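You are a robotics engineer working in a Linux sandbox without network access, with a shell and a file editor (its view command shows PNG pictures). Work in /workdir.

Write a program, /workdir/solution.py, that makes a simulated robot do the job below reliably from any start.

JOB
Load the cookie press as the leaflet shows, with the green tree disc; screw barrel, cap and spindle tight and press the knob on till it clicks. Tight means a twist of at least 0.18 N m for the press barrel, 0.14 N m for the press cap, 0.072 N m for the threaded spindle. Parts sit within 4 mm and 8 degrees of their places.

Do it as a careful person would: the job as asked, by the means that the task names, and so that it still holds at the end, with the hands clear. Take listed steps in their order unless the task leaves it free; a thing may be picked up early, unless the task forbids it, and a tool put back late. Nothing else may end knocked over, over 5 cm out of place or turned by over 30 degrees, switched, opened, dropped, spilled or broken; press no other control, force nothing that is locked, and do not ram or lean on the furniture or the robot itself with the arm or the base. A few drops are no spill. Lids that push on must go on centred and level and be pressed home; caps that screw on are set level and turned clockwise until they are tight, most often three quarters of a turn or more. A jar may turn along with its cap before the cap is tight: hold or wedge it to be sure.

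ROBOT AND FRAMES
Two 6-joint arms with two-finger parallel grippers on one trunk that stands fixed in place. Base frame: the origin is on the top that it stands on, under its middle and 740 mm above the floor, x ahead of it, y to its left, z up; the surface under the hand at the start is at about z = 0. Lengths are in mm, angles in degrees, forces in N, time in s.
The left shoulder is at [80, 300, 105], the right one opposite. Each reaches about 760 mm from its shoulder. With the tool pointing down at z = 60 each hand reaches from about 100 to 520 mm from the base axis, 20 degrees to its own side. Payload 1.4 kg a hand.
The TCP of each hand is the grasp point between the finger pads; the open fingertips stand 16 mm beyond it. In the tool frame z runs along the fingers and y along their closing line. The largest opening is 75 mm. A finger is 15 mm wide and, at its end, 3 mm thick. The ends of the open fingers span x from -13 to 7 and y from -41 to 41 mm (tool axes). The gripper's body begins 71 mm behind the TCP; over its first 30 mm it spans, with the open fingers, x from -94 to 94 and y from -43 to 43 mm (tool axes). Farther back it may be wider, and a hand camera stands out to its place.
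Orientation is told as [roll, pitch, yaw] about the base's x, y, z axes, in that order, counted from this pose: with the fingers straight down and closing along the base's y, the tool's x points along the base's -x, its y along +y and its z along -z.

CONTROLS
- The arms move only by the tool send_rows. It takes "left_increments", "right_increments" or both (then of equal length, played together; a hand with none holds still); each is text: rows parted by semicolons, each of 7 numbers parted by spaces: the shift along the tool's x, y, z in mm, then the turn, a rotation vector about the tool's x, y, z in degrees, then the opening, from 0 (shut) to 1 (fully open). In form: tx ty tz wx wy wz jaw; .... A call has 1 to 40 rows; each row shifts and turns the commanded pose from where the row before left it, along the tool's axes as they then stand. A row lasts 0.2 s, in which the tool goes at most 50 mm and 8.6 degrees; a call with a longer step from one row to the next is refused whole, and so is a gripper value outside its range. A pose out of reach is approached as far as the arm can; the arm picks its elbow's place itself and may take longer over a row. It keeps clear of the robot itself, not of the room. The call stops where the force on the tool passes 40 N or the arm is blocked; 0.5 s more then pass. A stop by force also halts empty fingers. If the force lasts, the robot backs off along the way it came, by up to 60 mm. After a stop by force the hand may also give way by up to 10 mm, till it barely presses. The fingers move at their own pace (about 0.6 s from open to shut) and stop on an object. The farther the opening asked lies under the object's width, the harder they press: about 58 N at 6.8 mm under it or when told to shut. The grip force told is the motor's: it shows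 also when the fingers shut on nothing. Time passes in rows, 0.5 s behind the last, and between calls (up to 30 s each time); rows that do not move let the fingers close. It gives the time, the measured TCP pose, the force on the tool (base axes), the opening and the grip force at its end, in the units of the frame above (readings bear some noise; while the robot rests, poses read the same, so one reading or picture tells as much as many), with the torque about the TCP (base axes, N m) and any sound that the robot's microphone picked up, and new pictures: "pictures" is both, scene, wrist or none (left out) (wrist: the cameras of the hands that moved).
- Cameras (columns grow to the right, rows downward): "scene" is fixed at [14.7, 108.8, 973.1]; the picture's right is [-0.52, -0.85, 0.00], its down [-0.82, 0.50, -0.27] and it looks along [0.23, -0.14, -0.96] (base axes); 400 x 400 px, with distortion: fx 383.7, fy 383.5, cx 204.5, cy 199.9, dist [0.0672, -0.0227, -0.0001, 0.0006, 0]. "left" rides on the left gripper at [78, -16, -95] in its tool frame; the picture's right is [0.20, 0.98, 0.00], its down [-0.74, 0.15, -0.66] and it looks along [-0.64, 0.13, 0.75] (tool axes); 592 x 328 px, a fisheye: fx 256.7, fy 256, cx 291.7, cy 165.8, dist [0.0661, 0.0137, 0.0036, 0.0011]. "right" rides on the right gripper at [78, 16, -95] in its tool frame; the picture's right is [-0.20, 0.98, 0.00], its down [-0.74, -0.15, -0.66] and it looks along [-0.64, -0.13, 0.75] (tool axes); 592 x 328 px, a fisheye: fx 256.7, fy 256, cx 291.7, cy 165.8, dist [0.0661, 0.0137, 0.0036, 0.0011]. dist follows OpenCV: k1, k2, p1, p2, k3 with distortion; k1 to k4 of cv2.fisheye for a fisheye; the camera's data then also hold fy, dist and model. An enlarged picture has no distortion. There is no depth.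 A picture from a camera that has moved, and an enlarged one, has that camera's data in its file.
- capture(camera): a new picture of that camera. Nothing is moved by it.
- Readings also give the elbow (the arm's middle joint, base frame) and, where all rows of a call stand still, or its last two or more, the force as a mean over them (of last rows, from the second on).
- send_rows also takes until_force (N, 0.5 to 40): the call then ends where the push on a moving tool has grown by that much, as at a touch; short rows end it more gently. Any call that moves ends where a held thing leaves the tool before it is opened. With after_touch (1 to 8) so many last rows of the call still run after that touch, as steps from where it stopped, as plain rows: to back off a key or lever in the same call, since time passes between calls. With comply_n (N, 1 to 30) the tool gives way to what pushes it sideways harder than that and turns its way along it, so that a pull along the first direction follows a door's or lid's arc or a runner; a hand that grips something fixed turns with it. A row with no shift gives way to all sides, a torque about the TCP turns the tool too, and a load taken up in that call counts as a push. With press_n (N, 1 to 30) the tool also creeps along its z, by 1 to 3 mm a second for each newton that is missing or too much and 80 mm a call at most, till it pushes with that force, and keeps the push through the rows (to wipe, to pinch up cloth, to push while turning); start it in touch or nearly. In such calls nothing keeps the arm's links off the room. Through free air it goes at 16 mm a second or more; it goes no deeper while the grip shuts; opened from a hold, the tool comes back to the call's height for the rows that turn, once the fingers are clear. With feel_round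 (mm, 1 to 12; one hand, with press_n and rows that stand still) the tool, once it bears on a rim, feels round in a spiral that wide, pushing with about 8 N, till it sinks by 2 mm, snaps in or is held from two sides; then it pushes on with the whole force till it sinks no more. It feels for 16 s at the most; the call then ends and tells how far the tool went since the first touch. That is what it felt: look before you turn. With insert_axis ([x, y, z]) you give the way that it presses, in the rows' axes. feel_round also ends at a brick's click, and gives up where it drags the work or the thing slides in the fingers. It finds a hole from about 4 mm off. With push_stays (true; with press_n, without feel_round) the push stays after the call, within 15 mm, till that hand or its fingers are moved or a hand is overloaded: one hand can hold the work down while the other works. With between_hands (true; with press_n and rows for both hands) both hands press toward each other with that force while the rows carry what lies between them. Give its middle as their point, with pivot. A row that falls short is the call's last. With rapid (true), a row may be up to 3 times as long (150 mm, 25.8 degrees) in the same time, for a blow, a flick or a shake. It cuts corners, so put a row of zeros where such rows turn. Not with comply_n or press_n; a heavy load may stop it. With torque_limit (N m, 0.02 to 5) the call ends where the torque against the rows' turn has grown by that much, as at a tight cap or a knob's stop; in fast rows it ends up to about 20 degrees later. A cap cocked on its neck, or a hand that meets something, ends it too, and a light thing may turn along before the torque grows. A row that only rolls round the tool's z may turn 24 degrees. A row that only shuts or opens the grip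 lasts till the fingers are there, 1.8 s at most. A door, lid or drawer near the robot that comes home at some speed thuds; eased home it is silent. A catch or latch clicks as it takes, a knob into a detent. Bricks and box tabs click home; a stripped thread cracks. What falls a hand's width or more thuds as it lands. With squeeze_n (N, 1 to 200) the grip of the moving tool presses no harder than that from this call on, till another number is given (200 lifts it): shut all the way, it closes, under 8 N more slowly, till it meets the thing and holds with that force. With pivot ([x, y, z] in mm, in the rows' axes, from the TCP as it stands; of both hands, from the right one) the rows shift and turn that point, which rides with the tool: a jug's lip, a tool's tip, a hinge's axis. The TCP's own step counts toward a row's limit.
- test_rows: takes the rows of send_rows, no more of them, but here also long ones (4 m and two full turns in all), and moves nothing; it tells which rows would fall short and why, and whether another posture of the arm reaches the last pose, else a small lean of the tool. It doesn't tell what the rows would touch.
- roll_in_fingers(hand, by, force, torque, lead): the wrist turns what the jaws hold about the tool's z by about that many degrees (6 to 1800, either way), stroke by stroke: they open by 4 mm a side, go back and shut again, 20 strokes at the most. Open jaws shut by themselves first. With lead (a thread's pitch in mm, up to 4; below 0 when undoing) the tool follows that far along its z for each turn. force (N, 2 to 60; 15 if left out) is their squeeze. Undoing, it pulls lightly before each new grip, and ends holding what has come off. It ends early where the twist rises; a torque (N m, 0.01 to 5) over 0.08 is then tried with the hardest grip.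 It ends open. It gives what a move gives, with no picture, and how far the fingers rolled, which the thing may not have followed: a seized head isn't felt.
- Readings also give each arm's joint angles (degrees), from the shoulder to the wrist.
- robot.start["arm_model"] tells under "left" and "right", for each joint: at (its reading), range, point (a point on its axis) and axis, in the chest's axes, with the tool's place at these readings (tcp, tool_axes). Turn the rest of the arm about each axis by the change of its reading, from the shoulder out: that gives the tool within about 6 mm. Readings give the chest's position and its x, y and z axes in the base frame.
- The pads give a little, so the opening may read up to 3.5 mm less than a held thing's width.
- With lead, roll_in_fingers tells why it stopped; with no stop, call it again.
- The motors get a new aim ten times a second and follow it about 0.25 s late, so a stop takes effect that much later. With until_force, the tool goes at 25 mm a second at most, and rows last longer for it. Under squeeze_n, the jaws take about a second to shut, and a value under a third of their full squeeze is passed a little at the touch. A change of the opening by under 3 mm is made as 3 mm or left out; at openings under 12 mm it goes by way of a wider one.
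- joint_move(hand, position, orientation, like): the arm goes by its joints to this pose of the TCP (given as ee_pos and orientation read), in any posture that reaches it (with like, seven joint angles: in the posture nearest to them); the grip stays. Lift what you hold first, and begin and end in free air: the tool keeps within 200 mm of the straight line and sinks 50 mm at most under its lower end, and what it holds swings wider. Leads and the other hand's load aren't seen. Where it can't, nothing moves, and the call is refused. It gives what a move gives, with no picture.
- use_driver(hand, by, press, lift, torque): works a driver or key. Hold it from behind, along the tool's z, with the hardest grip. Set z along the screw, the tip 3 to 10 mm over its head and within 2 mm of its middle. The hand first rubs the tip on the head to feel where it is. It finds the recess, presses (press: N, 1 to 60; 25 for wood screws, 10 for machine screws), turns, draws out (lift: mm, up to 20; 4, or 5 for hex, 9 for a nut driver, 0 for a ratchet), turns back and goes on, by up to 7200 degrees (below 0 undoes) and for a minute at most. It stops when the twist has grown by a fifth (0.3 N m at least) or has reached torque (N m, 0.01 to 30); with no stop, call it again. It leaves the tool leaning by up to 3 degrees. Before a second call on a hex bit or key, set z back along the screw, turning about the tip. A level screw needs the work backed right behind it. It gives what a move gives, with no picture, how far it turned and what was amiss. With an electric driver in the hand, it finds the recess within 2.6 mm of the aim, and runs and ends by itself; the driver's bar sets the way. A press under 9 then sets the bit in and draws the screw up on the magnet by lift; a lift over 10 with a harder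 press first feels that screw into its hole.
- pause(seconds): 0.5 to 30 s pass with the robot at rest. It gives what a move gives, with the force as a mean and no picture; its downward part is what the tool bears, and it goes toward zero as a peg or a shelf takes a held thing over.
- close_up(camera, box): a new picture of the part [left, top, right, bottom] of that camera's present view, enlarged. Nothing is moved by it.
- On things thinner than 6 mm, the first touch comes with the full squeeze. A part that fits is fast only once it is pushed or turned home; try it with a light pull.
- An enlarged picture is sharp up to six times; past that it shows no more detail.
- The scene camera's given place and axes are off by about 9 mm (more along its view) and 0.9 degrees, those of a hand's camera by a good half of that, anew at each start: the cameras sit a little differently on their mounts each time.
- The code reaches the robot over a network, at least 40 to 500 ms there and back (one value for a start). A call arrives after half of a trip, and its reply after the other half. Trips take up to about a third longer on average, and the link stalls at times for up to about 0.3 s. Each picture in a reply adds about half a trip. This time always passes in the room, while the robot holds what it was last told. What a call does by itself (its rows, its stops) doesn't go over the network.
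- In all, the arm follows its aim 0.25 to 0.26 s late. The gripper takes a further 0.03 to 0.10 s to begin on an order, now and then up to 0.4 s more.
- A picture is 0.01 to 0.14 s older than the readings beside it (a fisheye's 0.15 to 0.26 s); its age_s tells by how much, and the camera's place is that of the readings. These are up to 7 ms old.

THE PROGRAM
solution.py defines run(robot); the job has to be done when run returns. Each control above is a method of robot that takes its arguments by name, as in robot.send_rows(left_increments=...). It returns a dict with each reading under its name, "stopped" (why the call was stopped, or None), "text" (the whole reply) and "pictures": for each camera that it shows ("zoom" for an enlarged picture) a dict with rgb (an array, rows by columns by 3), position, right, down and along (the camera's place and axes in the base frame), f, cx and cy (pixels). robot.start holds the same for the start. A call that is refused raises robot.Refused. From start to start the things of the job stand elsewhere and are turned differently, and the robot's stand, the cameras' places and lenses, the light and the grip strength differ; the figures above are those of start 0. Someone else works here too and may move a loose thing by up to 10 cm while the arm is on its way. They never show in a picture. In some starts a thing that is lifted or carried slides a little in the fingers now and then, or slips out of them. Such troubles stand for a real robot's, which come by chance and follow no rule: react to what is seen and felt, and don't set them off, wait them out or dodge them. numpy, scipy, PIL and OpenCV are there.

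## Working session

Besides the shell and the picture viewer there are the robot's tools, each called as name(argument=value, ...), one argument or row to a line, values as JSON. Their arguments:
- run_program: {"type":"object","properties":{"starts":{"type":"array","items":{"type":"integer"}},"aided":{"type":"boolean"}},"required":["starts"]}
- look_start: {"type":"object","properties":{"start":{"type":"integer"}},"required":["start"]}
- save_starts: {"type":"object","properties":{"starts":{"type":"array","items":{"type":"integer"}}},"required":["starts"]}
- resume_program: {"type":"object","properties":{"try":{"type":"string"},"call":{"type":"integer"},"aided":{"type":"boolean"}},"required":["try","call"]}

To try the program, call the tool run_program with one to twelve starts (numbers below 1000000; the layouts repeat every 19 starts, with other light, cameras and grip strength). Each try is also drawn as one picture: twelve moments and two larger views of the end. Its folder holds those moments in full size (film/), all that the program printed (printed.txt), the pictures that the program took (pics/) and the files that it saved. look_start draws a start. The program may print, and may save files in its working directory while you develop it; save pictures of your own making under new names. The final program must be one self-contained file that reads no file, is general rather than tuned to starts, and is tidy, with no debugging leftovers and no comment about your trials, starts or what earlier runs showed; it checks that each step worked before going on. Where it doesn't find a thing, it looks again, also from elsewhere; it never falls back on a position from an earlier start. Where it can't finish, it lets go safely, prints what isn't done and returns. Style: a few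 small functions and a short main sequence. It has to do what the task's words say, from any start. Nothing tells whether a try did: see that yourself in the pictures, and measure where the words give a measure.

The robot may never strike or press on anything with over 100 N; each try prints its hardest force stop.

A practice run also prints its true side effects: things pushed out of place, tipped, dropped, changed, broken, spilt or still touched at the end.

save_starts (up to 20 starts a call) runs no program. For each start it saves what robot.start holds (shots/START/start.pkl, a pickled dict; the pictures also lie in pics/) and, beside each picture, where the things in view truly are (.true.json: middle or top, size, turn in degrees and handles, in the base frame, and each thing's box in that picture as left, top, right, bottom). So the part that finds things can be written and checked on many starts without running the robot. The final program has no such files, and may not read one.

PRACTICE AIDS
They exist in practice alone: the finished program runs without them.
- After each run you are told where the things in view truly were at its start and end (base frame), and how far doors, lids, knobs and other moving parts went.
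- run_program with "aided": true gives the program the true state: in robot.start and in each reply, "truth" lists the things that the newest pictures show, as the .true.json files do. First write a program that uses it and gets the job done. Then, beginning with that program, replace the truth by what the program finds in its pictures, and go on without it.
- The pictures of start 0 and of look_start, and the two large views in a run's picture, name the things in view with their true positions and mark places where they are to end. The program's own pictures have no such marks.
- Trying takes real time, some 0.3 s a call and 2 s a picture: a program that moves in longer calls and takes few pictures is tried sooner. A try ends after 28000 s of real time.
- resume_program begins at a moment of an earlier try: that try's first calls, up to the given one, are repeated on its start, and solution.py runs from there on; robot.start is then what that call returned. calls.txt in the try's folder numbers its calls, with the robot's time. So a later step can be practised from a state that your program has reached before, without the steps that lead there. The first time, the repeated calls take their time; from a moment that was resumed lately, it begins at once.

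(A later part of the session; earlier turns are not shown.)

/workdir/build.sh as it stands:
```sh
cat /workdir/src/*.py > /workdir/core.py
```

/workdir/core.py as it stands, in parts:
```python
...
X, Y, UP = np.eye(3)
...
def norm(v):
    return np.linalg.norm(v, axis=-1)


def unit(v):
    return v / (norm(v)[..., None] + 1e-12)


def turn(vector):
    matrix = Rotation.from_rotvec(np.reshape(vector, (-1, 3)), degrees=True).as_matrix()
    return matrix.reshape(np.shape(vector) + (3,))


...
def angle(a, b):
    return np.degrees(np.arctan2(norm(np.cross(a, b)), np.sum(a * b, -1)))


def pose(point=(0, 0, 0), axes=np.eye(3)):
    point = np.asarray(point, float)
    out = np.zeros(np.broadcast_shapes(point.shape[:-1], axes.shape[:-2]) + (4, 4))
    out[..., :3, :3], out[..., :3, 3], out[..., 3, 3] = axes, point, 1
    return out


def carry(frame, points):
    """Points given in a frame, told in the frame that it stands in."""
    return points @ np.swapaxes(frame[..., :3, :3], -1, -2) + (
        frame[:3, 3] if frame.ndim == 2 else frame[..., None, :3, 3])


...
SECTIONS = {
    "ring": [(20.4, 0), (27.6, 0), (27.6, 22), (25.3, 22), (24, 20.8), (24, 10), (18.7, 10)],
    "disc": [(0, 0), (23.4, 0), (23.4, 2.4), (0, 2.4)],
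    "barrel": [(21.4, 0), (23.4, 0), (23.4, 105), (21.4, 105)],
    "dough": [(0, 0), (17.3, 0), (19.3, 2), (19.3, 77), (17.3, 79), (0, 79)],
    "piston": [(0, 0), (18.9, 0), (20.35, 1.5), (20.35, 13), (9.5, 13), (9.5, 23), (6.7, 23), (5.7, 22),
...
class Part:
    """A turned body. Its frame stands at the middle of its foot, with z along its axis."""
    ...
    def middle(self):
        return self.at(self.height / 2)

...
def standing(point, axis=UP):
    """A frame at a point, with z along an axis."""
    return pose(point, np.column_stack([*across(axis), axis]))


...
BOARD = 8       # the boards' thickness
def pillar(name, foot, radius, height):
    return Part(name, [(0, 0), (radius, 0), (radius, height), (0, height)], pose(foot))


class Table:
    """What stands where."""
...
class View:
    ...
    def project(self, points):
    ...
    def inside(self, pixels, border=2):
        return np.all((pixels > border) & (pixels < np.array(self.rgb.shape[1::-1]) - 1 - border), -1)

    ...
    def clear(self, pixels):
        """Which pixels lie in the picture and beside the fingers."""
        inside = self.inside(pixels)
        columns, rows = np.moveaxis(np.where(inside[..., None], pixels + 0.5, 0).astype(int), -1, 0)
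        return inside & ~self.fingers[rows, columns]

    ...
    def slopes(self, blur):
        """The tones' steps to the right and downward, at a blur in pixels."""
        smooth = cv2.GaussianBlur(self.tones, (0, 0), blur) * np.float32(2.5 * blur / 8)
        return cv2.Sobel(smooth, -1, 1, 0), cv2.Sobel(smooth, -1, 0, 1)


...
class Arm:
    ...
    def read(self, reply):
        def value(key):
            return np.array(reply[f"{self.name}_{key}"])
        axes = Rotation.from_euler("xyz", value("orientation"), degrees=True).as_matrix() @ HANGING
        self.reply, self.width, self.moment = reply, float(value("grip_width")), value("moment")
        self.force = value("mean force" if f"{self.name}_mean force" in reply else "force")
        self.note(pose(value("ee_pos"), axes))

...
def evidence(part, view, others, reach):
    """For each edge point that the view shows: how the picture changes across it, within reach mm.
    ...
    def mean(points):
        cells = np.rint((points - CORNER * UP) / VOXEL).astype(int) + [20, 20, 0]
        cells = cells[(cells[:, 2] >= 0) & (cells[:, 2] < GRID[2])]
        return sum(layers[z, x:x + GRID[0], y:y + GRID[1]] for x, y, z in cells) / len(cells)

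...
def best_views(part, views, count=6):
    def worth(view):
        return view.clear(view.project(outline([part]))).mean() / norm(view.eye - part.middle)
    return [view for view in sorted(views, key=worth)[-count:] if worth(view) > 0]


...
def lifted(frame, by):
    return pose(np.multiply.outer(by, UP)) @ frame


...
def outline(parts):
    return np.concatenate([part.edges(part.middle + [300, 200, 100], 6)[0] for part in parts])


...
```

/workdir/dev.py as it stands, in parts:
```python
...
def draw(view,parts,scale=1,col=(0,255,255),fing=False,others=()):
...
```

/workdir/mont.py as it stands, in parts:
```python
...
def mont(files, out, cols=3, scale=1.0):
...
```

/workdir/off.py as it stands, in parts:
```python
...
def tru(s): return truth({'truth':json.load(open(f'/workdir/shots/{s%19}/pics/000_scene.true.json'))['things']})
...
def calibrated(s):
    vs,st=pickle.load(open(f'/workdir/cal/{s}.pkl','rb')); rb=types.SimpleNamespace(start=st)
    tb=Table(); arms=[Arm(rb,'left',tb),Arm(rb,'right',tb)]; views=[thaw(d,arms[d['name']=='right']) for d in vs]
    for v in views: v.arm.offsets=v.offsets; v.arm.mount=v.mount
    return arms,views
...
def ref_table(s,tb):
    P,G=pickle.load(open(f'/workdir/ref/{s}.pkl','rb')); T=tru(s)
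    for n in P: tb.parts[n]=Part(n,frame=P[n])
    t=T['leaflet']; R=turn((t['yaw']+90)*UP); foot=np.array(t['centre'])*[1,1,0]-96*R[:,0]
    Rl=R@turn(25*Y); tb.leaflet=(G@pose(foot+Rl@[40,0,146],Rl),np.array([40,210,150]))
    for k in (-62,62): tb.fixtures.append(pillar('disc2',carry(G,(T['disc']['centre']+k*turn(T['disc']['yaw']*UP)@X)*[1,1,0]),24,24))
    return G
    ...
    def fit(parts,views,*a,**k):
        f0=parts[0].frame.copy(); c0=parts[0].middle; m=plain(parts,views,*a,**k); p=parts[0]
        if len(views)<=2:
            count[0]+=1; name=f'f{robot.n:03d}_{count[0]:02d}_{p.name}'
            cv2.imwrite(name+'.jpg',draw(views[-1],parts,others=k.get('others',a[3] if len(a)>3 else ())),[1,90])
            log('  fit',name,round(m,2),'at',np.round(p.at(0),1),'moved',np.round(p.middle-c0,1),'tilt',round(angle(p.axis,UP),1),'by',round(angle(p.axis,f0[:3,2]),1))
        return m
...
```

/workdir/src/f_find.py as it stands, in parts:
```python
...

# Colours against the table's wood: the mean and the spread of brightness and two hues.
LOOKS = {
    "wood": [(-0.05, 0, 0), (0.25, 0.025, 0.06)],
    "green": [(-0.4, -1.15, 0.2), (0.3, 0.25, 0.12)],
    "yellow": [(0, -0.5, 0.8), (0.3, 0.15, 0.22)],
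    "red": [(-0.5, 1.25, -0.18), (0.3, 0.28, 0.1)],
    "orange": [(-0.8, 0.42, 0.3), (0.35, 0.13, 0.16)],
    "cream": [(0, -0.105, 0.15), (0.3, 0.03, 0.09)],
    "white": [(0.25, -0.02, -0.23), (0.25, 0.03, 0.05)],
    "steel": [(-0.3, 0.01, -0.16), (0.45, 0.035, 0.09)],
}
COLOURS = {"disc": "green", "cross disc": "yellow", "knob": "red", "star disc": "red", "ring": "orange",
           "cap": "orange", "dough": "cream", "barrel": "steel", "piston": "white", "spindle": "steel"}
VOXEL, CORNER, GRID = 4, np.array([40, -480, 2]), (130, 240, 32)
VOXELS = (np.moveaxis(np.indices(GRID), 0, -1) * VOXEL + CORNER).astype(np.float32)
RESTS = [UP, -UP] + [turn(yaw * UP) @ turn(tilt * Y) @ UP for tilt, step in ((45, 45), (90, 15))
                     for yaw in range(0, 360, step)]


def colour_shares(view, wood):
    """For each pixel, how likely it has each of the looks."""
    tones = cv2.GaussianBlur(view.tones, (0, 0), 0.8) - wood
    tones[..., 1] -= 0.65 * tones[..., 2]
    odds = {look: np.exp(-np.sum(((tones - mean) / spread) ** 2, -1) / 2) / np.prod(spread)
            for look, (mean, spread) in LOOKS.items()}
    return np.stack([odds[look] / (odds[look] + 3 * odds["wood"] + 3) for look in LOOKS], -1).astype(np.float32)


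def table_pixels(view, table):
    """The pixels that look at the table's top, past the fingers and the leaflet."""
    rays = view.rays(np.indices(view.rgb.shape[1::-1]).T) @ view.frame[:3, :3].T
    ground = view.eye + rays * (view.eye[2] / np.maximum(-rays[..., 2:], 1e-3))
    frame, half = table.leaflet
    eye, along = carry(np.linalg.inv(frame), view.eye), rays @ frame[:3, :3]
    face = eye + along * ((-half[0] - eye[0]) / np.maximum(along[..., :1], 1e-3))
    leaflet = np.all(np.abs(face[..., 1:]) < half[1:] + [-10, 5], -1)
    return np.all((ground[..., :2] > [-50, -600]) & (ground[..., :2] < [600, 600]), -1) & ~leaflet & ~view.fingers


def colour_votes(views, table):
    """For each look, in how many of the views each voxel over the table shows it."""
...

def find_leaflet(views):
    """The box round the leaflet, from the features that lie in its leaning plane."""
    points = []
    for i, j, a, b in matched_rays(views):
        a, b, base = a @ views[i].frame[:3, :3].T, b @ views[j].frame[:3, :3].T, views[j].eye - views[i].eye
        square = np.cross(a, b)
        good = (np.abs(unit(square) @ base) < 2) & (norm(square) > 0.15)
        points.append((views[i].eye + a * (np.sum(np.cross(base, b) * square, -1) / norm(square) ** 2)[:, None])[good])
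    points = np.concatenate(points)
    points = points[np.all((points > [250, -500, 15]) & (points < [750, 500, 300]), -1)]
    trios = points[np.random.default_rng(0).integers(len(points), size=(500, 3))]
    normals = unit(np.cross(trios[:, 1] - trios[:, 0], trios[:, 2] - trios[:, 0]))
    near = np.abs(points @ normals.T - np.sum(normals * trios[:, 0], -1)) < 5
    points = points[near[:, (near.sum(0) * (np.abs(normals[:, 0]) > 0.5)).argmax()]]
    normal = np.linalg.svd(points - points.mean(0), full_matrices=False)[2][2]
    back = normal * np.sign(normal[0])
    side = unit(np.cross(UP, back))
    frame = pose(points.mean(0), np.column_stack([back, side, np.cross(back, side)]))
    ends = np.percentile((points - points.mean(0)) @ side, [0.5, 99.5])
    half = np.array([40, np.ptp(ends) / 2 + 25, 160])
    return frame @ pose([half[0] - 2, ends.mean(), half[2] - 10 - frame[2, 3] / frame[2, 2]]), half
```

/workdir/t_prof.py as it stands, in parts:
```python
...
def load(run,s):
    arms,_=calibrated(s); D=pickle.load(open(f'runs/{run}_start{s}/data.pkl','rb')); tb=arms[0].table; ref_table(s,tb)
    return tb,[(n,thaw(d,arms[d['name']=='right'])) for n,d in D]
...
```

View /workdir/tmp/m0.png

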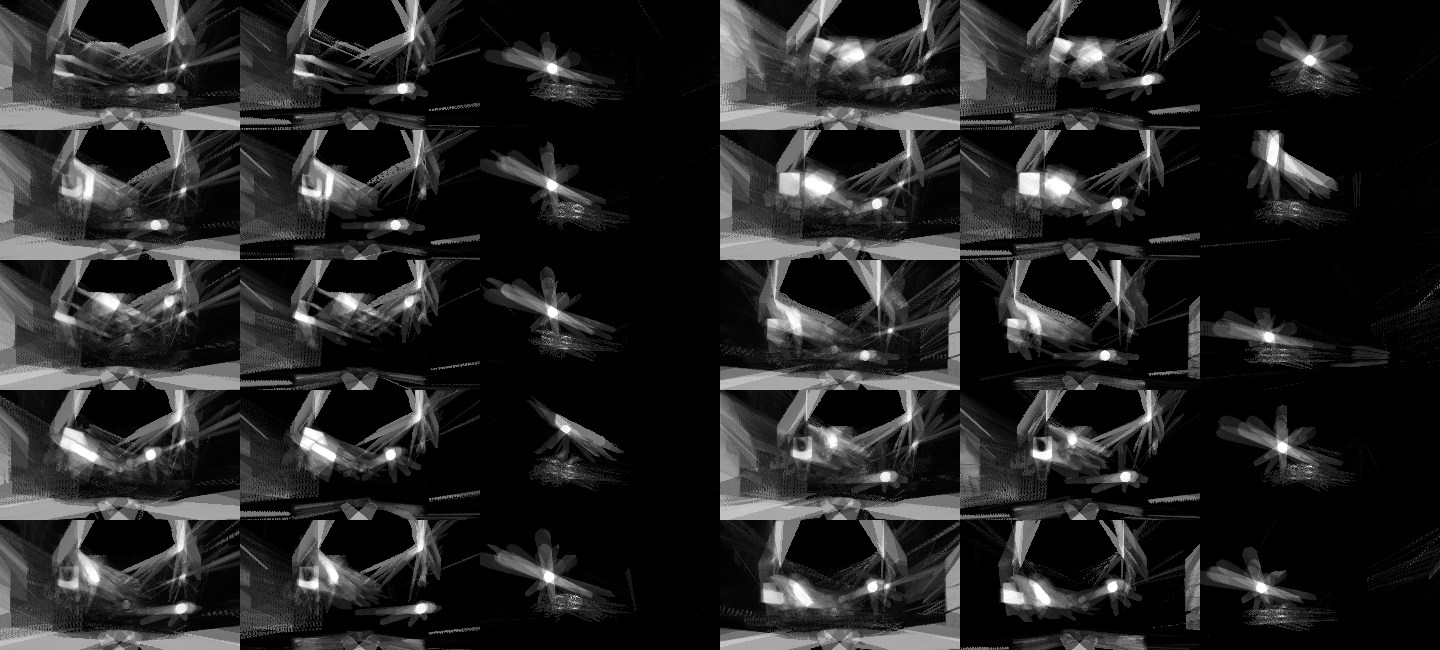

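```bash
cd /workdir; cat > t_v3.py <<'E'
from off import *
ims=[]
for s in (0,11,7):
    arms,views=calibrated(s); ref=Table(); ref_table(s,ref); p=ref.parts['barrel']
    for v in best_views(p,views,8):
        c=v.project(p.middle).astype(int); im=np.pad(v.rgb,((100,100),(100,100),(0,0)))[c[1]+40:c[1]+160,c[0]+40:c[0]+160,::-1]; ims.append(im.copy())
mont(ims,'tmp/m.png',8,1.4)
def quality(part,views,reach=6):
    st=np.concatenate([evidence(part,v,[],reach)[0] for v in views])
    return (st[:,34:47].max(1)-np.percentile(st,50,axis=1)).mean()
for s in (0,2,3,11):
    arms,views=calibrated(s); ref=Table(); ref_table(s,ref); out=[]
    for n,p in ref.parts.items():
        vs=best_views(p,views); f=p.frame; q=quality(p,vs); fs=[]
        for d in ([12,0,0],[0,15,0],[-30,20,0],[40,0,0]):
            p.frame=pose(d)@f; m=fit([p],vs,2,(4,4,0),rounds=(1,.5)); fs.append(quality(p,vs))
        out.append(f'{n} {q:.2f}/{max(fs):.2f}')
    print(s,*out)
E
OMP_NUM_THREADS=1 python t_v3.py
```

```text
0 ring 0.23/0.21 disc 0.32/0.26 barrel 0.28/0.25 dough 0.42/0.41 piston 0.30/0.14 cap 0.32/0.30 spindle 0.38/0.20 knob 0.21/0.17
2 ring 0.21/0.19 disc 0.26/0.25 barrel 0.36/0.18 dough 0.35/0.34 piston 0.31/0.16 cap 0.26/0.24 spindle 0.36/0.18 knob 0.25/0.22
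3 ring 0.23/0.23 disc 0.25/0.20 barrel 0.32/0.28 dough 0.21/0.20 piston 0.32/0.14 cap 0.31/0.30 spindle 0.40/0.31 knob 0.29/0.24
11 ring 0.26/0.24 disc 0.34/0.20 barrel 0.30/0.29 dough 0.43/0.40 piston 0.33/0.17 cap 0.36/0.34 spindle 0.37/0.23 knob 0.32/0.28
```

View /workdir/tmp/m.png

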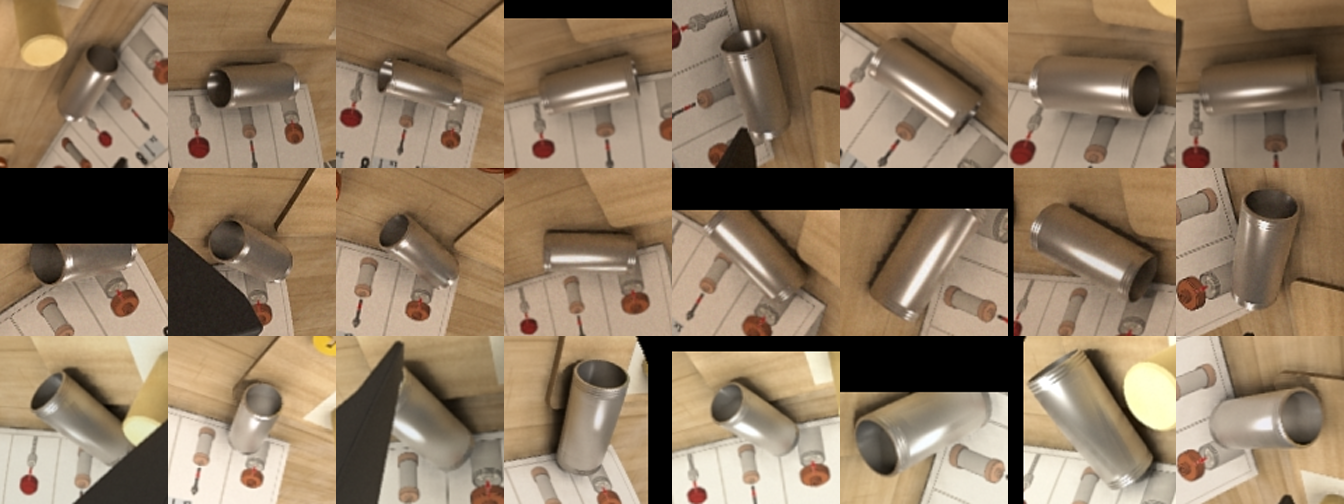

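```bash
cd /workdir; python - <<'E'
s=open('src/f_find.py').read()
a=s.index('# Colours against'); b=s.index('def find_leaflet')
s=s[:a]+'''# Colours against the table's wood: the mean and the spread of brightness and two hues.
LOOKS = {
    "green": [(-0.4, -1.15, 0.2), (0.3, 0.25, 0.12)],
    "yellow": [(0, -0.5, 0.8), (0.3, 0.15, 0.22)],
    "red": [(-0.5, 1.25, -0.18), (0.3, 0.28, 0.1)],
    "orange": [(-0.8, 0.42, 0.3), (0.35, 0.13, 0.16)],
    "cream": [(0, -0.105, 0.15), (0.3, 0.03, 0.09)],
    "white": [(0.25, -0.02, -0.23), (0.25, 0.03, 0.05)],
    "steel": [(-0.3, 0.01, -0.16), (0.45, 0.035, 0.09)],
}
WOOD, PAPER = (0.25, 0.025, 0.06), (0.15, 0.025, 0.05)       # the spreads of the two backgrounds
COLOURS = {"disc": "green", "cross disc": "yellow", "knob": "red", "star disc": "red", "ring": "orange",
           "cap": "orange", "dough": "cream", "barrel": "steel", "piston": "white", "spindle": "steel"}
VOXEL, CORNER, GRID = 4, np.array([80, -480, 2]), (120, 240, 32)
VOXELS = (np.moveaxis(np.indices(GRID), 0, -1) * VOXEL + CORNER).astype(np.float32)
RESTS = [UP, -UP] + [turn(yaw * UP) @ turn(tilt * Y) @ UP for tilt, step in ((45, 45), (90, 15))
                     for yaw in range(0, 360, step)]


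def backgrounds(view, table):
    """The pixels that look toward the table's top, and those that look toward the leaflet."""
    rays = view.rays(np.indices(view.rgb.shape[1::-1]).T) @ view.frame[:3, :3].T
    ground = view.eye + rays * (view.eye[2] / np.maximum(-rays[..., 2:], 1e-3))
    frame, half = table.leaflet
    eye, along = carry(np.linalg.inv(frame), view.eye), rays @ frame[:3, :3]
    face = eye + along * ((-half[0] - eye[0]) / np.maximum(along[..., :1], 1e-3))
    paper = np.all(np.abs(face[..., 1:]) < half[1:] + [10, 5], -1) & (carry(frame, face)[..., 2] > 0)
    top = np.all((ground[..., :2] > [20, -600]) & (ground[..., :2] < [600, 600]), -1) & ~paper
    return top & ~view.fingers, paper & ~view.fingers


def colour_shares(view, top, paper):
    """For each pixel, how likely it has each of the looks."""
    tones = cv2.GaussianBlur(view.tones, (0, 0), 0.8) - np.median(view.tones[top], axis=0)
    tones[..., 1] -= 0.65 * tones[..., 2]

    def odds(mean, spread):
        return np.exp(-np.sum(((tones - mean) / spread) ** 2, -1) / 2) / np.prod(spread)
    rivals = 3 + 3 * odds(0, WOOD)
    if paper.any():
        rivals += 30 * paper * odds(np.median(tones[paper], axis=0), PAPER)
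    looks = np.stack([odds(*look) for look in LOOKS.values()], -1)
    return (looks / (looks + rivals[..., None])).astype(np.float32)


def colour_votes(views, table):
    """For each look, in what share of the views each voxel over the table shows it."""
    votes, count = np.zeros((*GRID, len(LOOKS)), np.float32), np.full(GRID, 2, np.float32)
    for view in views:
        (top, paper), pixels = backgrounds(view, table), view.project(VOXELS)
        if top.sum() < 3000:
            continue
        seen = view.inside(pixels)
        columns, rows = np.moveaxis(np.where(seen[..., None], pixels + 0.5, 0).astype(int), -1, 0)
        seen &= (top | paper)[rows, columns]
        votes[seen] += colour_shares(view, top, paper)[rows[seen], columns[seen]]
        count += seen
    return dict(zip(LOOKS, np.moveaxis(votes / count[..., None], -1, 0)))


def resting_places(part, votes):
    """The likeliest ways for a part to rest on the table: its colour within it, and none of it around."""
    solid = pillar("hull", (0, 0, 0), part.radius, part.height) if part.name == "barrel" else part
    solid.frame = pose()
    cloud = np.random.default_rng(0).uniform(-1, 1, (30000, 3)) * (np.array([part.radius] * 2 + [part.height / 2]) + 12)
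    gap = solid.gap(cloud + solid.middle)
    inner, outer = cloud[gap < 0][:150], cloud[(gap > 5) & (gap < 12)][:150]
    layers, found = np.pad(np.moveaxis(votes, 2, 0), ((0, 0), (20, 20), (20, 20))), []

    def mean(points):
        cells = np.rint((points - CORNER * UP) / VOXEL).astype(int) + [20, 20, 0]
        cells = cells[(cells[:, 2] >= 0) & (cells[:, 2] < GRID[2])]
        return sum(layers[z, x:x + GRID[0], y:y + GRID[1]] for x, y, z in cells) / len(cells)

    for axis, floor in itertools.product(RESTS, (4, 22) if part.height < 5 else (6,)):
        frame = standing((0, 0, 0), axis)
        frame = lifted(frame, floor - carry(frame, inner)[:, 2].min())
        score = mean(carry(frame, inner)) - mean(carry(frame, outer))
        for _ in range(3):
            cell = np.unravel_index(score.argmax(), score.shape)
            place = pose(np.append(CORNER[:2] + np.multiply(cell, VOXEL), 0)) @ frame @ pose(-solid.middle)
            found.append((score[cell] * (1.3 if abs(axis[2]) == 1 else 1), place))
            score[max(cell[0] - 8, 0):cell[0] + 9, max(cell[1] - 8, 0):cell[1] + 9] = -1
    return sorted(found, key=lambda entry: -entry[0])


def best_views(part, views, count=6):
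    def worth(view):
        return view.clear(view.project(outline([part]))).mean() / norm(view.eye - part.middle)
    return [view for view in sorted(views, key=worth)[-count:] if worth(view) > 0]


def match(part, views, others=()):
    """How well the part's edges, as it stands, meet those in the views."""
    strength = np.concatenate([evidence(part, view, others, 6)[0] for view in views])
    return np.sum(strength[:, 34:47].max(1) - np.median(strength, 1)) / (len(strength) + 30)


def find(table, name, views, votes):
    """Puts a part on the table's map, where it best fits the views."""
    part = Part(name, SECTIONS[name.split()[-1]])
    table.parts.pop(name, None)
    votes = votes[COLOURS[name]].copy()
    votes[votes > 0.05] *= table.gap(VOXELS[votes > 0.05]) > 2
    tried, options = [], []
    for score, part.frame in resting_places(part, votes):
        if len(tried) == 10 or (options and score < 0.4 * options[0][2]):
            break
        if not any(norm(middle - part.middle) < 25 and abs(axis @ part.axis) > 0.8
                   and (axis @ part.axis > 0 or name in SYMMETRIC or "disc" in name) for middle, axis in tried):
            tried.append((part.middle, part.axis))
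            near = best_views(part, views)
            fit([part], near, 4, (7, 7, 0), part.frame @ pose(part.height / 2 * UP))
            options.append((match(part, near) if near else 0, part.frame, score))
    DEBUG.append((name, options))
    merit, part.frame, score = max(options, key=lambda option: option[0] * option[2] ** 0.5)
    table.parts[name] = part


SYMMETRIC = ("barrel", "dough")
DEBUG = []


'''+s[b:]
open('src/f_find.py','w').write(s)
E
sh build.sh; cat > t_find.py <<'E'
from off import *
for s in map(int,sys.argv[1:]):
    t=time.time(); arms,views=calibrated(s); tb=Table(); core.DEBUG.clear()
    tb.leaflet=find_leaflet(views); votes=colour_votes(views,tb); t1=time.time()-t
    for n in COLOURS: find(tb,n,views,votes)
    pickle.dump((tb,core.DEBUG,time.time()-t),open(f'tmp/table{s}.pkl','wb'))
E
cat > t_find2.py <<'E'
from off import *
show=sys.argv[1:]
for s in range(19):
    tb,dbg,t=pickle.load(open(f'tmp/table{s}.pkl','rb')); T=tru(s); G=pickle.load(open(f'ref/{s}.pkl','rb'))[1]; out=[]
    for n,opt in dbg:
        p=tb.parts[n]
        def err(f):
            tl=angle(f[:3,2],UP); return norm(carry(f,p.height/2*UP)-carry(G,np.array(T[n]['centre']))),abs(min(tl,180-tl if n in ('barrel','dough') or 'disc' in n else 999)-min(T[n]['tilt'],180-T[n]['tilt']))
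        e,te=err(p.frame)
        if e>7 or te>8: out.append(f'{n[:4]} {e:.0f}/{te:.0f}')
        if n in show: out.append('['+' '.join(f"{'*' if err(f)[0]<7 and err(f)[1]<9 else 'o' if err(f)[0]<15 else ''}{m*100:.0f},{sc*100:.0f}" for m,f,sc in opt)+']')
    print(s,f'{t:.0f}s',*out)
E
OMP_NUM_THREADS=1 python t_find.py 0 1 2 3 4 5 6 7 8 9 & OMP_NUM_THREADS=1 python t_find.py 10 11 12 13 14 15 16 17 18; wait; python t_find2.py barrel spindle
```

```text
0 46s knob 497/2 ring 166/2 cap 12/178 barr 413/77 [13,29 10,24 16,23 13,22 13,21 13,21 13,19 11,19 13,18 16,18] pist 9/179 [*37,35 13,33 14,31 13,29 8,27 12,26 14,26 12,26 17,25 7,24]
1 45s ring 126/2 cap 12/176 barr 9/3 [16,33 18,31 o21,30 11,27 11,26 8,26 12,24 10,24 17,23 11,23] pist 8/177 [15,34 *28,29 14,28 6,27 6,25 14,24 9,23 10,22 12,22 9,22]
2 43s barr 43/85 [10,28 15,26 11,23 13,23 13,22 8,22 17,22 11,20 8,20 9,20] pist 7/179 [16,41 11,35 10,33 11,31 *34,31 13,29 9,25 11,24 9,23 11,23]
3 50s ring 146/2 [*32,34 10,33 11,31 11,30 18,29 13,28 11,25 11,25 10,25 9,23] pist 9/177 [11,36 *39,34 14,33 6,31 15,27 9,26 10,23 9,23 10,22 11,22]
4 50s [11,31 *27,27 10,26 14,24 12,24 13,23 9,23 12,22 12,21 9,21] [14,37 12,36 12,34 11,34 10,32 11,31 *36,30 9,29 12,27 10,27]
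5 48s ring 116/1 [*31,27 12,22 20,22 13,22 o10,21 13,18 13,18 o9,18 12,18 17,18] pist 8/179 [16,34 10,32 *40,31 14,30 14,28 13,25 15,22 8,21 12,20 12,20]
6 56s [13,28 12,28 13,27 *30,27 8,25 9,24 13,24 11,24 11,22 o11,21] pist 9/176 [*37,33 13,32 9,30 13,28 13,27 8,24 9,24 9,23 9,23 11,23]
7 64s ring 115/2 barr 13/0 [o11,26 o16,25 13,24 14,23 15,22 7,21 14,20 14,20 12,19 11,19] [14,34 *33,33 12,33 9,31 13,30 13,29 15,28 12,27 10,26 13,25]
8 47s ring 144/3 cap 12/177 [*30,29 12,23 14,22 o10,21 12,19 10,19 10,19 11,19 12,19 9,18] pist 8/176 [11,33 12,31 12,31 *37,28 12,25 15,25 12,24 14,24 13,22 8,22]
9 41s [*29,29 14,29 13,26 11,24 14,23 14,22 12,22 11,20 15,20 7,20] pist 10/178 [15,32 11,30 8,30 13,28 *34,28 13,24 8,24 14,22 11,22 11,20]
10 46s ring 187/4 cap 12/176 [13,30 *29,24 8,23 15,22 13,22 9,21 13,21 15,21 11,20 17,20] pist 10/176 [13,34 9,31 14,31 12,30 13,29 *37,29 11,27 15,25 11,25 7,23]
11 46s ring 179/2 cap 11/177 barr 203/11 [17,28 17,24 21,22 14,22 16,22 19,22 16,22 12,21 12,21 15,20] pist 8/177 [13,32 17,31 13,30 *37,30 12,30 16,28 8,24 9,24 13,23 11,23]Traceback (most recent call last):
  File "/workdir/t_find2.py", line 9, in <module>
    e,te=err(p.frame)
         ~~~^^^^^^^^^
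  File "/workdir/t_find2.py", line 8, in err
    tl=angle(f[:3,2],UP); return norm(carry(f,p.height/2*UP)-carry(G,np.array(T[n]['centre']))),abs(min(tl,180-tl if n in ('barrel','dough') or 'disc' in n else 999)-min(T[n]['tilt'],180-T[n]['tilt']))
                                                                              ~^^^
KeyError: 'star disc'
```

```bash
cd /workdir; python - <<'E'
s=open('src/f_find.py').read()
a=s.index('def resting_places'); b=s.index('def find_leaflet')
s=s[:a]+'''def peaks(score, count=4):
    """The best cells of a map of the table, as their scores and places."""
    for _ in range(count):
        cell = np.array(np.unravel_index(score.argmax(), score.shape))
        yield score.max(), np.append(CORNER[:2] + cell * VOXEL, 0)
        score[tuple(slice(max(k - 8, 0), k + 9) for k in cell)] = -1


def coloured_places(part, votes):
    """Likely ways for a part to rest on the table: with its colour within it, and none of it around."""
    part.frame = pose(-part.height / 2 * UP)
    cloud = np.random.default_rng(0).uniform(-1, 1, (30000, 3)) * (np.array([part.radius] * 2 + [part.height / 2]) + 12)
    gap = part.gap(cloud)
    inner, outer = cloud[gap < 0][:150], cloud[(gap > 5) & (gap < 12)][:150]
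    layers = np.pad(np.moveaxis(votes, 2, 0), ((0, 0), (20, 20), (20, 20)))

    def mean(points):
        cells = np.rint((points - CORNER * UP) / VOXEL).astype(int) + [20, 20, 0]
        cells = cells[(cells[:, 2] >= 0) & (cells[:, 2] < GRID[2])]
        return sum(layers[z, x:x + GRID[0], y:y + GRID[1]] for x, y, z in cells) / len(cells)

    for axis, floor in itertools.product(RESTS, (4, POST) if part.height < 5 else (6,)):
        frame = standing((0, 0, 0), axis)
        frame = lifted(frame, floor - carry(frame, inner)[:, 2].min())
        for score, place in peaks(mean(carry(frame, inner)) - mean(carry(frame, outer))):
            yield score * (1.5 if axis[2] == 1 else 1), pose(place) @ frame @ part.frame


def lying_places(part, views):
    """Likely places of a lying tube, which mirrors the table: each edge votes for the axis it would outline."""
    votes, levels = np.zeros((2, 24, *GRID[:2])), (part.radius, part.radius + BOARD)
    for view in views:
        gx, gy = (slope[..., 0] for slope in view.slopes(1.0))
        edge = cv2.Canny((1000 * gx).astype(np.int16), (1000 * gy).astype(np.int16), 50, 100, L2gradient=True) > 0
        edge &= ~view.fingers
        pixels = np.argwhere(edge)[:, ::-1]
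        rays, beside = (view.rays(p) @ view.frame[:3, :3].T for p in (pixels, pixels + unit(np.c_[gy[edge], -gx[edge]])))
        normals = unit(np.cross(rays, beside))
        yaws = np.degrees(np.arctan2(normals[:, 0], -normals[:, 1])) % 180
        for k, side in itertools.product((0, 1), (-1, 1)):
            start = view.eye + side * part.radius * normals
            far = (start[:, 2] - levels[k]) / np.maximum(-rays[:, 2], 1e-3)
            cells = ((start + rays * far[:, None] - CORNER)[:, :2] / VOXEL + 0.5)
            votes[k] += np.histogramdd(np.c_[yaws / 7.5, cells], [np.arange(n + 1) for n in votes.shape[1:]])[0]
    votes = ndimage.gaussian_filter1d(np.sqrt(votes), 0.6, 1, mode="wrap")
    cells = np.moveaxis(np.indices((33, 33)) - 16, 0, -1) * VOXEL
    for k, j in np.ndindex(2, 24):
        axis = turn(7.5 * (j + 0.5) * UP) @ X
        off = cells @ np.cross(UP, axis)[:2]
        line = (np.abs(cells @ axis[:2]) < part.height / 2) * (np.exp(-off ** 2 / 12) - 0.35 * np.exp(-off ** 2 / 100))
        for score, place in peaks(cv2.filter2D(votes[k, j], -1, line)):
            yield score, standing(place + levels[k] * UP - part.height / 2 * axis, axis)


def best_views(part, views, count=6):
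    def worth(view):
        return view.clear(view.project(outline([part]))).mean() / norm(view.eye - part.middle)
    return sorted(views, key=worth)[-count:]


def match(part, views, others=()):
    """How well the part's edges, as it stands, meet those in the views."""
    strength = np.concatenate([evidence(part, view, others, 6)[0] for view in views])
    return np.sum(strength[:, 34:47].max(1) - np.median(strength, 1)) / (len(strength) + 30)


def find(table, name, views, votes):
    """Puts a part on the table's map, where it best fits the views."""
    part = Part(name, SECTIONS[name.split()[-1]])
    table.parts.pop(name, None)
    if name == "barrel":
        places, shift = lying_places(part, views), (2.5, 2.5, 10)
    else:
        votes = votes[COLOURS[name]].copy()
        votes[votes > 0.05] *= table.gap(VOXELS[votes > 0.05]) > 2
        places, shift = coloured_places(part, votes), 4
    tried, options = [], []
    for score, part.frame in sorted(places, key=lambda place: -place[0]):
        if len(tried) == 10 or (options and score < 0.5 * options[0][2]):
            break
        if table.gap(part.middle[None]) > 0 and not any(
                norm(middle - part.middle) < 25 and abs(axis @ part.axis) > 0.8 for middle, axis in tried):
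            tried.append((part.middle, part.axis))
            near = best_views(part, views)
            fit([part], near, shift, (7, 7, 0), part.frame @ pose(part.height / 2 * UP))
            options.append((match(part, near), part.frame, score))
    DEBUG.append((name, options))
    merit, part.frame, score = max(options, key=lambda option: option[0] * option[2])
    table.parts[name] = part


POST = 22
DEBUG = []


'''+s[b:]
s=s.replace('''COLOURS = {"disc": "green", "cross disc": "yellow", "knob": "red", "star disc": "red", "ring": "orange",
           "cap": "orange", "dough": "cream", "barrel": "steel", "piston": "white", "spindle": "steel"}''','''COLOURS = {"disc": "green", "cross disc": "yellow", "star disc": "red", "knob": "red", "cap": "orange",
           "ring": "orange", "dough": "cream", "barrel": None, "piston": "white", "spindle": "steel"}''')
open('src/f_find.py','w').write(s)
E
sh build.sh; sed -i 's/        p=tb.parts\[n\]/        if n not in T: continue\n        p=tb.parts[n]/' t_find2.py
OMP_NUM_THREADS=1 python t_find.py 0 1 2 3 4 5 6 7 8 9 & OMP_NUM_THREADS=1 python t_find.py 10 11 12 13 14 15 16 17 18; wait; python t_find2.py barrel spindle | cut -c1-220
```

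```text
0 37s [12,3057 10,2744 12,2723 10,2645 18,2590 14,2417 11,2338 10,2305 19,2269 *28,2106] [*37,40 14,36 13,33 13,33 12,28 16,26 17,25 11,24 13,24 12,24]
1 42s star 473/5 [15,3490 12,3450 12,3096 12,2771 14,2763 13,2754 *28,2550 11,2465 17,2392 20,2383] [*28,34 14,27 6,25 15,25 14,24 7,24 7,23 12,22 10,22 10,22]
2 39s [11,3168 9,3101 11,3057 13,2875 14,2874 *35,2809 11,2801 13,2657 10,2592 14,2416] pist 3/37 [10,38 *34,36 16,29 11,28 16,25 11,24 9,24 8,24 9,23 7,23]
3 38s [16,2835 18,2779 *32,2621 11,2578 13,2511 15,2345 14,2335 15,2243 11,2175 15,2120] [*39,40 15,32 11,27 9,27 14,26 17,25 13,25 11,23 10,23 6,23]
4 38s star 446/10 knob 446/4 [16,3015 15,2662 *27,2603 10,2585 11,2560 10,2450 13,2345 9,2302 16,2280 10,2278] [11,35 12,35 *36,35 8,29 14,28 12,27 10,27 9,27 8,26 11,26]
5 37s star 430/10 knob 430/4 [*31,3633 13,3029 13,2670 15,2648 *31,2593 16,2400 17,2387 19,2384 14,2353 12,2329] pist 8/179 [*40,36 14,34 12,29 10,25 15,22 15,22 7,21 14,21 8,21 12,20]
6 40s star 454/9 knob 456/4 [*30,3324 9,3283 14,3176 10,2884 13,2859 9,2817 10,2630 12,2605 12,2535 12,2379] [*37,38 13,31 11,26 13,24 9,24 8,24 9,24 10,23 9,23 7,22]
7 31s [13,2948 10,2845 16,2838 13,2829 12,2732 15,2706 12,2680 15,2642 *34,2606 9,2576] [*33,39 13,33 13,30 13,29 12,27 12,26 10,26 8,25 11,24 11,24]
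8 39s [*30,3390 17,2916 13,2532 9,2512 13,2493 13,2480 11,2381 14,2379 13,2205 11,2183] [13,36 *37,32 12,27 15,25 12,25 12,23 13,22 8,22 9,21 10,21]
9 39s star 433/3 [*30,3495 13,3378 13,3113 13,2764 13,2691 11,2661 15,2649 15,2604 14,2598 17,2263] [13,32 *34,32 14,28 13,25 9,24 7,23 12,23 14,22 10,21 11,20]
10 44s [*29,3772 12,3121 12,3079 17,3030 10,2894 15,2675 10,2566 15,2521 14,2488 11,2480] [13,33 *37,33 14,31 7,27 11,27 5,26 11,25 9,23 12,23 7,23]
11 50s star 471/11 knob 472/5 [14,3189 13,3159 *31,2968 21,2911 16,2881 18,2836 15,2796 16,2670 12,2596 16,2501] [15,37 *37,35 7,32 16,32 13,29 11,28 10,28 12,25 17,25 10,25]
12 35s [11,2954 *30,2930 11,2665 13,2362 11,2351 12,2335 16,2213 15,2201 12,2190 13,2036] [11,34 *35,33 9,28 14,26 11,22 7,21 9,21 9,21 11,21 11,20]
13 37s [*32,3798 14,2939 19,2665 16,2642 14,2500 18,2481 14,2454 12,2297 14,2281 13,2257] [*32,37 12,34 11,27 17,26 12,25 16,25 11,24 11,22 10,22 9,21]
14 39s [17,3309 15,2919 18,2849 21,2812 15,2798 14,2765 13,2481 15,2476 *34,2394 13,2198] [*32,33 11,30 10,25 12,25 14,24 13,24 10,24 15,24 12,24 13,23]
15 35s [12,3231 19,3030 *30,3028 12,2795 13,2768 9,2661 13,2541 14,2485 12,2437 14,2420] [*33,37 11,25 12,24 15,23 9,23 9,23 14,23 9,22 11,22 10,21]
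16 37s [13,3394 17,3166 *35,2767 12,2421 10,2420 13,2387 *35,2336 14,2329 13,2304 17,2303] [*37,35 13,28 12,25 10,25 10,24 6,24 16,24 9,24 13,22 8,22]
17 36s [*34,3008 15,2280 14,2265 14,2247 15,2199 15,2069 16,2062 15,1930 13,1907 11,1894] [*34,38 15,25 15,25 11,24 7,22 9,22 6,22 14,22 11,21 9,20]
18 41s [16,3246 13,2945 16,2938 11,2896 *36,2893 13,2862 13,2766 10,2451 11,2381 11,2324] pist 13/4 [*30,33 12,33 13,31 13,25 8,25 13,24 9,23 11,22 12,22 13,21]
```

```bash
cd /workdir; python t_find2.py piston knob | cut -c1-200; python - <<'E'
from off import *
ims=[]
for s in (2,5,18):
    arms,views=calibrated(s); ref=Table(); ref_table(s,ref); p=ref.parts['piston']; tb=pickle.load(open(f'tmp/table{s}.pkl','rb'))[0]
    for v in best_views(p,views,6):
        c=v.project(p.middle).astype(int); im=np.pad(draw(v,[tb.parts['piston']],3),((300,300),(300,300),(0,0)))[3*c[1]+190:3*c[1]+410,3*c[0]+190:3*c[0]+410]; ims.append(im.copy())
mont(ims,'tmp/m.png',6,1)
E
```

```text
0 37s [*19,64 o13,42 o13,41 *21,40 12,37 o13,35 o15,33 o16,33] [*30,61 o21,50 o21,48 o19,47 o18,45 o14,45 o14,44 o19,43 10,42 o17,39]
1 42s star 473/5 [18,55 16,44 *27,39 18,36 15,36 17,36 o19,35 16,34 15,33 18,32] [*30,67 7,50 o21,47 o17,46 o23,45 o14,44 o14,43 o16,41 o19,39 7,36]
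2 39s [*25,66 12,49 o19,48 o16,46 o14,44 o17,44 o18,42 o11,41 o18,39] pist 3/37 [o20,50 10,49 o22,47 o17,47 o19,46 o18,44 o16,43 o19,43 o20,40 15,36]
3 38s [*28,73 o21,50 o21,45 o19,42 o19,42 o16,40 o23,40 o21,38 22,37] [*32,62 o17,48 o22,47 o16,46 o17,45 o22,45 o19,44 7,42 10,39 9,36]
4 38s star 446/10 knob 446/4 [20,52 20,44 19,38 19,34 18,34 *29,33 o21,33 o20,32 o19,32 o14,31] [*30,60 9,59 5,44 11,44 *30,42 o15,41 7,41 o16,40 5,38 7,38]
5 37s star 430/10 knob 430/4 [21,45 21,40 o21,36 21,35 o23,34 o18,33 o19,32 o24,32 o23,31 21,30] pist 8/179 [o21,50 o36,49 o24,47 o25,45 o19,45 o18,45 o15,44 o20,43 11,42 o15,40]
6 40s star 454/9 knob 456/4 [17,53 17,45 15,37 16,35 o17,35 13,33 15,33 11,32 o17,32 o16,31] [*29,69 7,60 o15,50 o16,49 o16,49 o18,48 o21,47 o14,46 o15,45 8,42]
7 31s [*26,73 o17,48 o18,45 o17,41 o18,40 o16,38 o16,37 o19,37] [*29,66 10,56 o20,50 o20,46 9,46 o18,45 o12,45 o15,45 o17,44 10,41]
8 39s [*23,63 20,39 o16,38 o16,34 o14,33 o13,32] [*29,63 o20,51 o15,48 o21,47 o13,46 9,46 11,45 o19,45 o19,44 o14,43]
9 39s star 433/3 [11,49 19,44 *24,41 19,31 19,31 12,31 19,31 15,29 17,28 o19,25] [*28,60 o15,50 o21,48 o18,47 o16,47 o13,45 o19,45 10,45 o16,44 10,40]
10 44s [*22,68 o15,47 o16,44 21,42 o15,40 o16,38 o17,38 o13,37] [*30,62 11,57 o18,49 o19,49 o24,48 o13,46 o21,43 o19,42 14,41 16,40]
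11 50s star 471/11 knob 472/5 [24,52 23,44 *28,40 o24,37 23,36 o21,34 18,34 23,34 17,33 20,32] [13,58 *34,54 14,54 o19,49 o24,48 o19,47 o18,45 o19,45 o17,44 11,39]
12 35s [*22,79 o17,45 o18,43 o16,42 o17,40] [*24,61 5,55 o19,46 o14,45 o13,45 o18,44 o16,43 o18,43 o12,40 7,39]
13 37s [*25,74 o21,43 *22,40 o15,37 o17,37] [*26,71 10,46 12,41 o15,39 14,38 o12,37 o13,37 11,36 o15,36]
14 39s [*29,65 *28,41 o17,34 o21,33 o19,33] [*27,60 10,47 o19,46 o19,43 o19,41 13,40 o17,40 o17,40 10,39 11,38]
15 35s [*22,67 o16,45 o16,43 o14,39 o14,38 o17,37 o11,35] [*26,63 9,52 o20,46 o14,45 o14,45 o14,44 o16,44 o13,42 11,41 o18,40]
16 37s [*25,69 o19,48 o19,47 o18,43 o17,42 o20,40 o13,40 o20,37 22,36] [*35,65 o16,48 o22,48 o22,46 o17,46 9,46 o16,45 o19,45 10,44 10,36]
17 36s [*22,53 14,40 o15,38 o19,36 o16,35 o17,34 o10,34 o17,32] [*26,48 o22,47 o17,47 o18,45 o21,44 8,44 o13,43 o15,41 o14,41 12,31]
18 41s [*22,58 o15,44 o15,41 o14,39 o17,38 o15,36 o16,36 o17,34 o12,33 15,33] pist 13/4 [o20,51 8,47 10,44 o23,42 o12,39 o16,39 o13,36 9,36 o14,35 o18,34]
```

View /workdir/tmp/m.png

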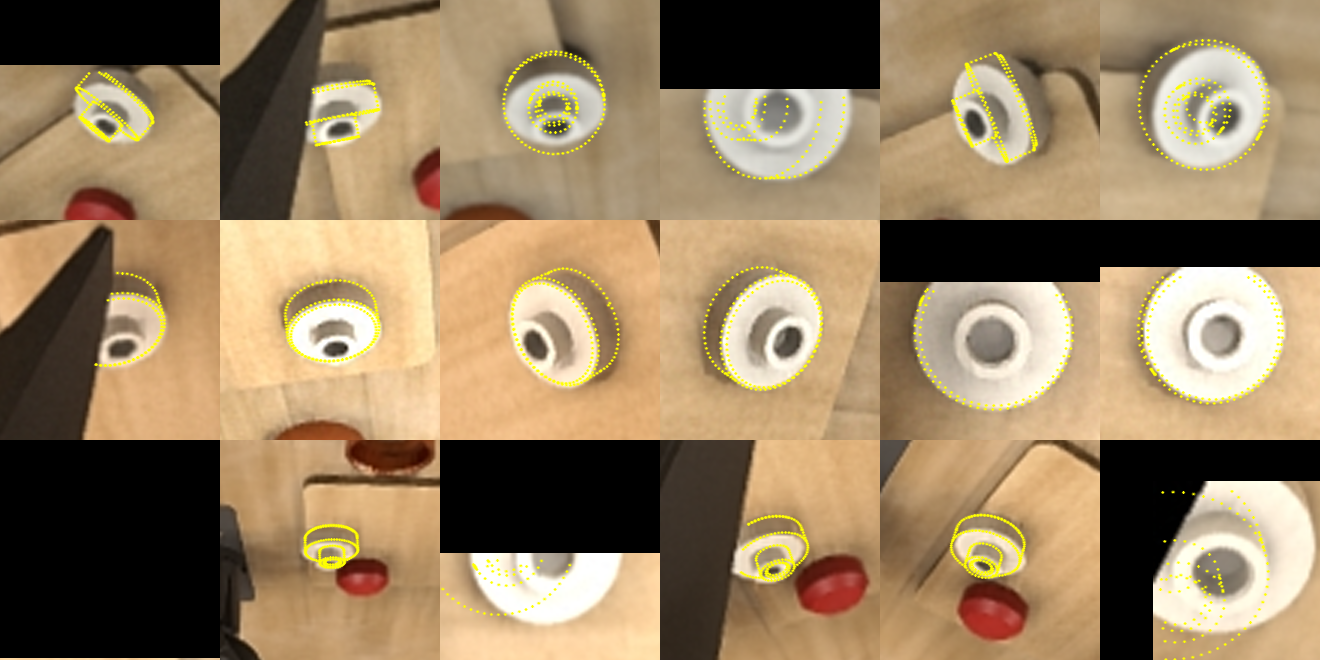

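```bash
cd /workdir; python - <<'E'
s=open('src/f_find.py').read()
s=s.replace('''    "white": [(0.25, -0.02, -0.23), (0.25, 0.03, 0.05)],
''','')
s=s.replace('"steel": [','"grey": [').replace('"piston": "white", "spindle": "steel"','"piston": "grey", "spindle": "grey"')
s=s.replace("votes, levels = np.zeros((2, 24, *GRID[:2])), (part.radius, part.radius + BOARD)","votes, levels = np.zeros((2, 2, 24, *GRID[:2])), (part.radius, part.radius + BOARD)")
s=s.replace('''        for k, side in itertools.product((0, 1), (-1, 1)):
            start = view.eye + side * part.radius * normals
''','''        normals *= np.sign(np.sum(normals * np.cross(turn(yaws[:, None] * UP) @ X, rays), -1))[:, None]
        for k, side in np.ndindex(2, 2):
            start = view.eye + (2 * side - 1) * part.radius * normals
''')
s=s.replace("votes[k] += np.histogramdd(np.c_[yaws / 7.5, cells], [np.arange(n + 1) for n in votes.shape[1:]])[0]","votes[k, side] += np.histogramdd(np.c_[yaws / 7.5, cells], [np.arange(n + 1) for n in votes.shape[2:]])[0]")
s=s.replace("0.6, 1, mode","0.6, 2, mode")
s=s.replace("peaks(cv2.filter2D(votes[k, j], -1, line))","peaks(np.minimum(*(cv2.filter2D(side, -1, line) for side in votes[k, :, j])))")
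s=s.replace("return np.sum(strength[:, 34:47].max(1) - np.median(strength, 1)) / (len(strength) + 30)","return np.sum(strength[:, 34:47].max(1) - np.median(strength, 1)) / (len(strength) + 25 * len(views))")
s=s.replace('''        places, shift = coloured_places(part, votes), 4
''','''        if name.endswith(" disc"):
            votes *= norm(VOXELS - table.parts["disc"].middle) < 120
        places, shift = coloured_places(part, votes), (5, 5, 3) 
''')
s=s.replace('''            fit([part], near, shift, (7, 7, 0), part.frame @ pose(part.height / 2 * UP))
''','''            fit([part], near, shift, (3, 3, 0), part.frame @ pose(part.height / 2 * UP), rounds=(1, 0.5))
            fit([part], near, 2, (8, 8, 0), part.frame @ pose(part.height / 2 * UP), rounds=(1, 0.5, 0.25))
''')
s=s.replace("table.gap(part.middle[None]) > 0","table.gap(part.middle[None]) > 8").replace("def best_views(part, views, count=6)","def best_views(part, views, count=8)")
s=s.replace("if len(tried) == 10 or (options and score < 0.5 * options[0][2]):","if len(tried) == 10 or (options and score < 0.6 * options[0][2]):")
open('src/f_find.py','w').write(s)
E
sh build.sh
OMP_NUM_THREADS=1 python t_find.py 0 1 2 3 4 5 6 7 8 9 & OMP_NUM_THREADS=1 python t_find.py 10 11 12 13 14 15 16 17 18; wait; python t_find2.py barrel piston | cut -c1-200
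```

```text
0 43s [*26,1218 9,1103 11,973 10,958 10,922 *26,860 6,809 9,790 8,787 9,749] [*26,61 o18,47 o17,44 o16,44 o19,44 10,43 o16,43 o12,42]
1 38s [8,1352 *24,1125 9,1020 9,962 12,935 8,905 10,900 11,878 11,826 12,821] [*25,67 o16,46 o12,46 o11,44 o13,44 o20,43 7,43 o14,41]
2 32s [*31,1819 12,1330 o15,1158] [*26,49 o19,46 o15,44 o15,43 o16,43 o15,42 o17,41 o15,40 8,39 5,33]
3 31s [*28,1478 10,1159 *28,1031 8,890 10,887] [*26,66 o14,46 o13,45 o17,44 o16,44 o12,44 o13,42 o13,41]
4 38s [*24,1053 9,896 7,890 10,820 7,800 9,799 11,740 9,708 12,694 9,671] [*25,60 7,49 12,46 6,44 10,44 13,43 6,42 9,40 11,40 5,40]
5 29s [*28,2507 *28,1760] [*29,47 o17,42 o15,42 o16,41 o19,41 o14,39 o13,39 o14,38 9,35 7,34]
6 31s [*27,1724 *27,1333 8,1146] [*25,68 7,48 o11,47 o14,47 o14,46 o14,44 o13,43 o19,43 o14,42]
7 38s [11,1262 10,1145 *30,1076 13,977 12,940 9,882 9,867 *32,859 11,850 10,781] [*24,63 8,48 o17,46 o17,43 o17,43 o12,42 o12,42 o12,41 8,40]
8 26s [*28,2327 11,1592] [*24,60 o20,47 o13,45 o12,43 o19,43 o16,42 o13,42 10,36 10,36]
9 24s [*27,1861 10,1139 12,1139] [*25,60 o12,47 o15,45 o14,45 o14,44 o10,43 o18,43 7,37]
10 34s [*25,1885 11,1278] [*24,63 8,48 o13,47 o15,47 o11,46 o20,44 o12,44 o14,43 o12,42]
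11 40s [*29,1182 11,1131 14,1032 15,934 14,917 11,898 10,884 10,863 12,862 10,848] [*27,59 10,47 15,47 16,47 o16,46 13,46 o13,46 12,45 o17,45 o17,44]
12 25s [*27,1628 *28,1152 10,983] [*21,53 o16,39 o11,38 o9,36 o13,36 5,36 o9,35 o15,35 4,33]
13 24s [*26,2393 12,1575] [*23,68]
14 30s [*32,1711 11,1131 *32,1124] [*24,57 14,46 14,43 22,41 o16,41 18,40 15,40 o16,39 11,39 12,38]
15 25s [*28,2000 *28,1397] [*23,65 o13,44 o13,43 o12,42 o14,42 6,41 o18,41 o13,41]
16 28s [*31,1628 *31,1152 *31,1022 7,1007 13,986 6,978] [*29,63 o15,44 o15,43 o14,41 o17,41 o16,40 o15,40 7,39 o13,38]
17 27s [*29,1597 12,1277 10,974] [*23,51 o15,44 o14,44 o13,43 o16,43 o13,41 o11,39 8,36 9,35 9,31]
18 28s [*32,2022 *30,1350] pist 6/25 [o16,47 12,40 10,39 o21,39 10,37 o12,37 9,36 14,36 15,35 o13,35]
```

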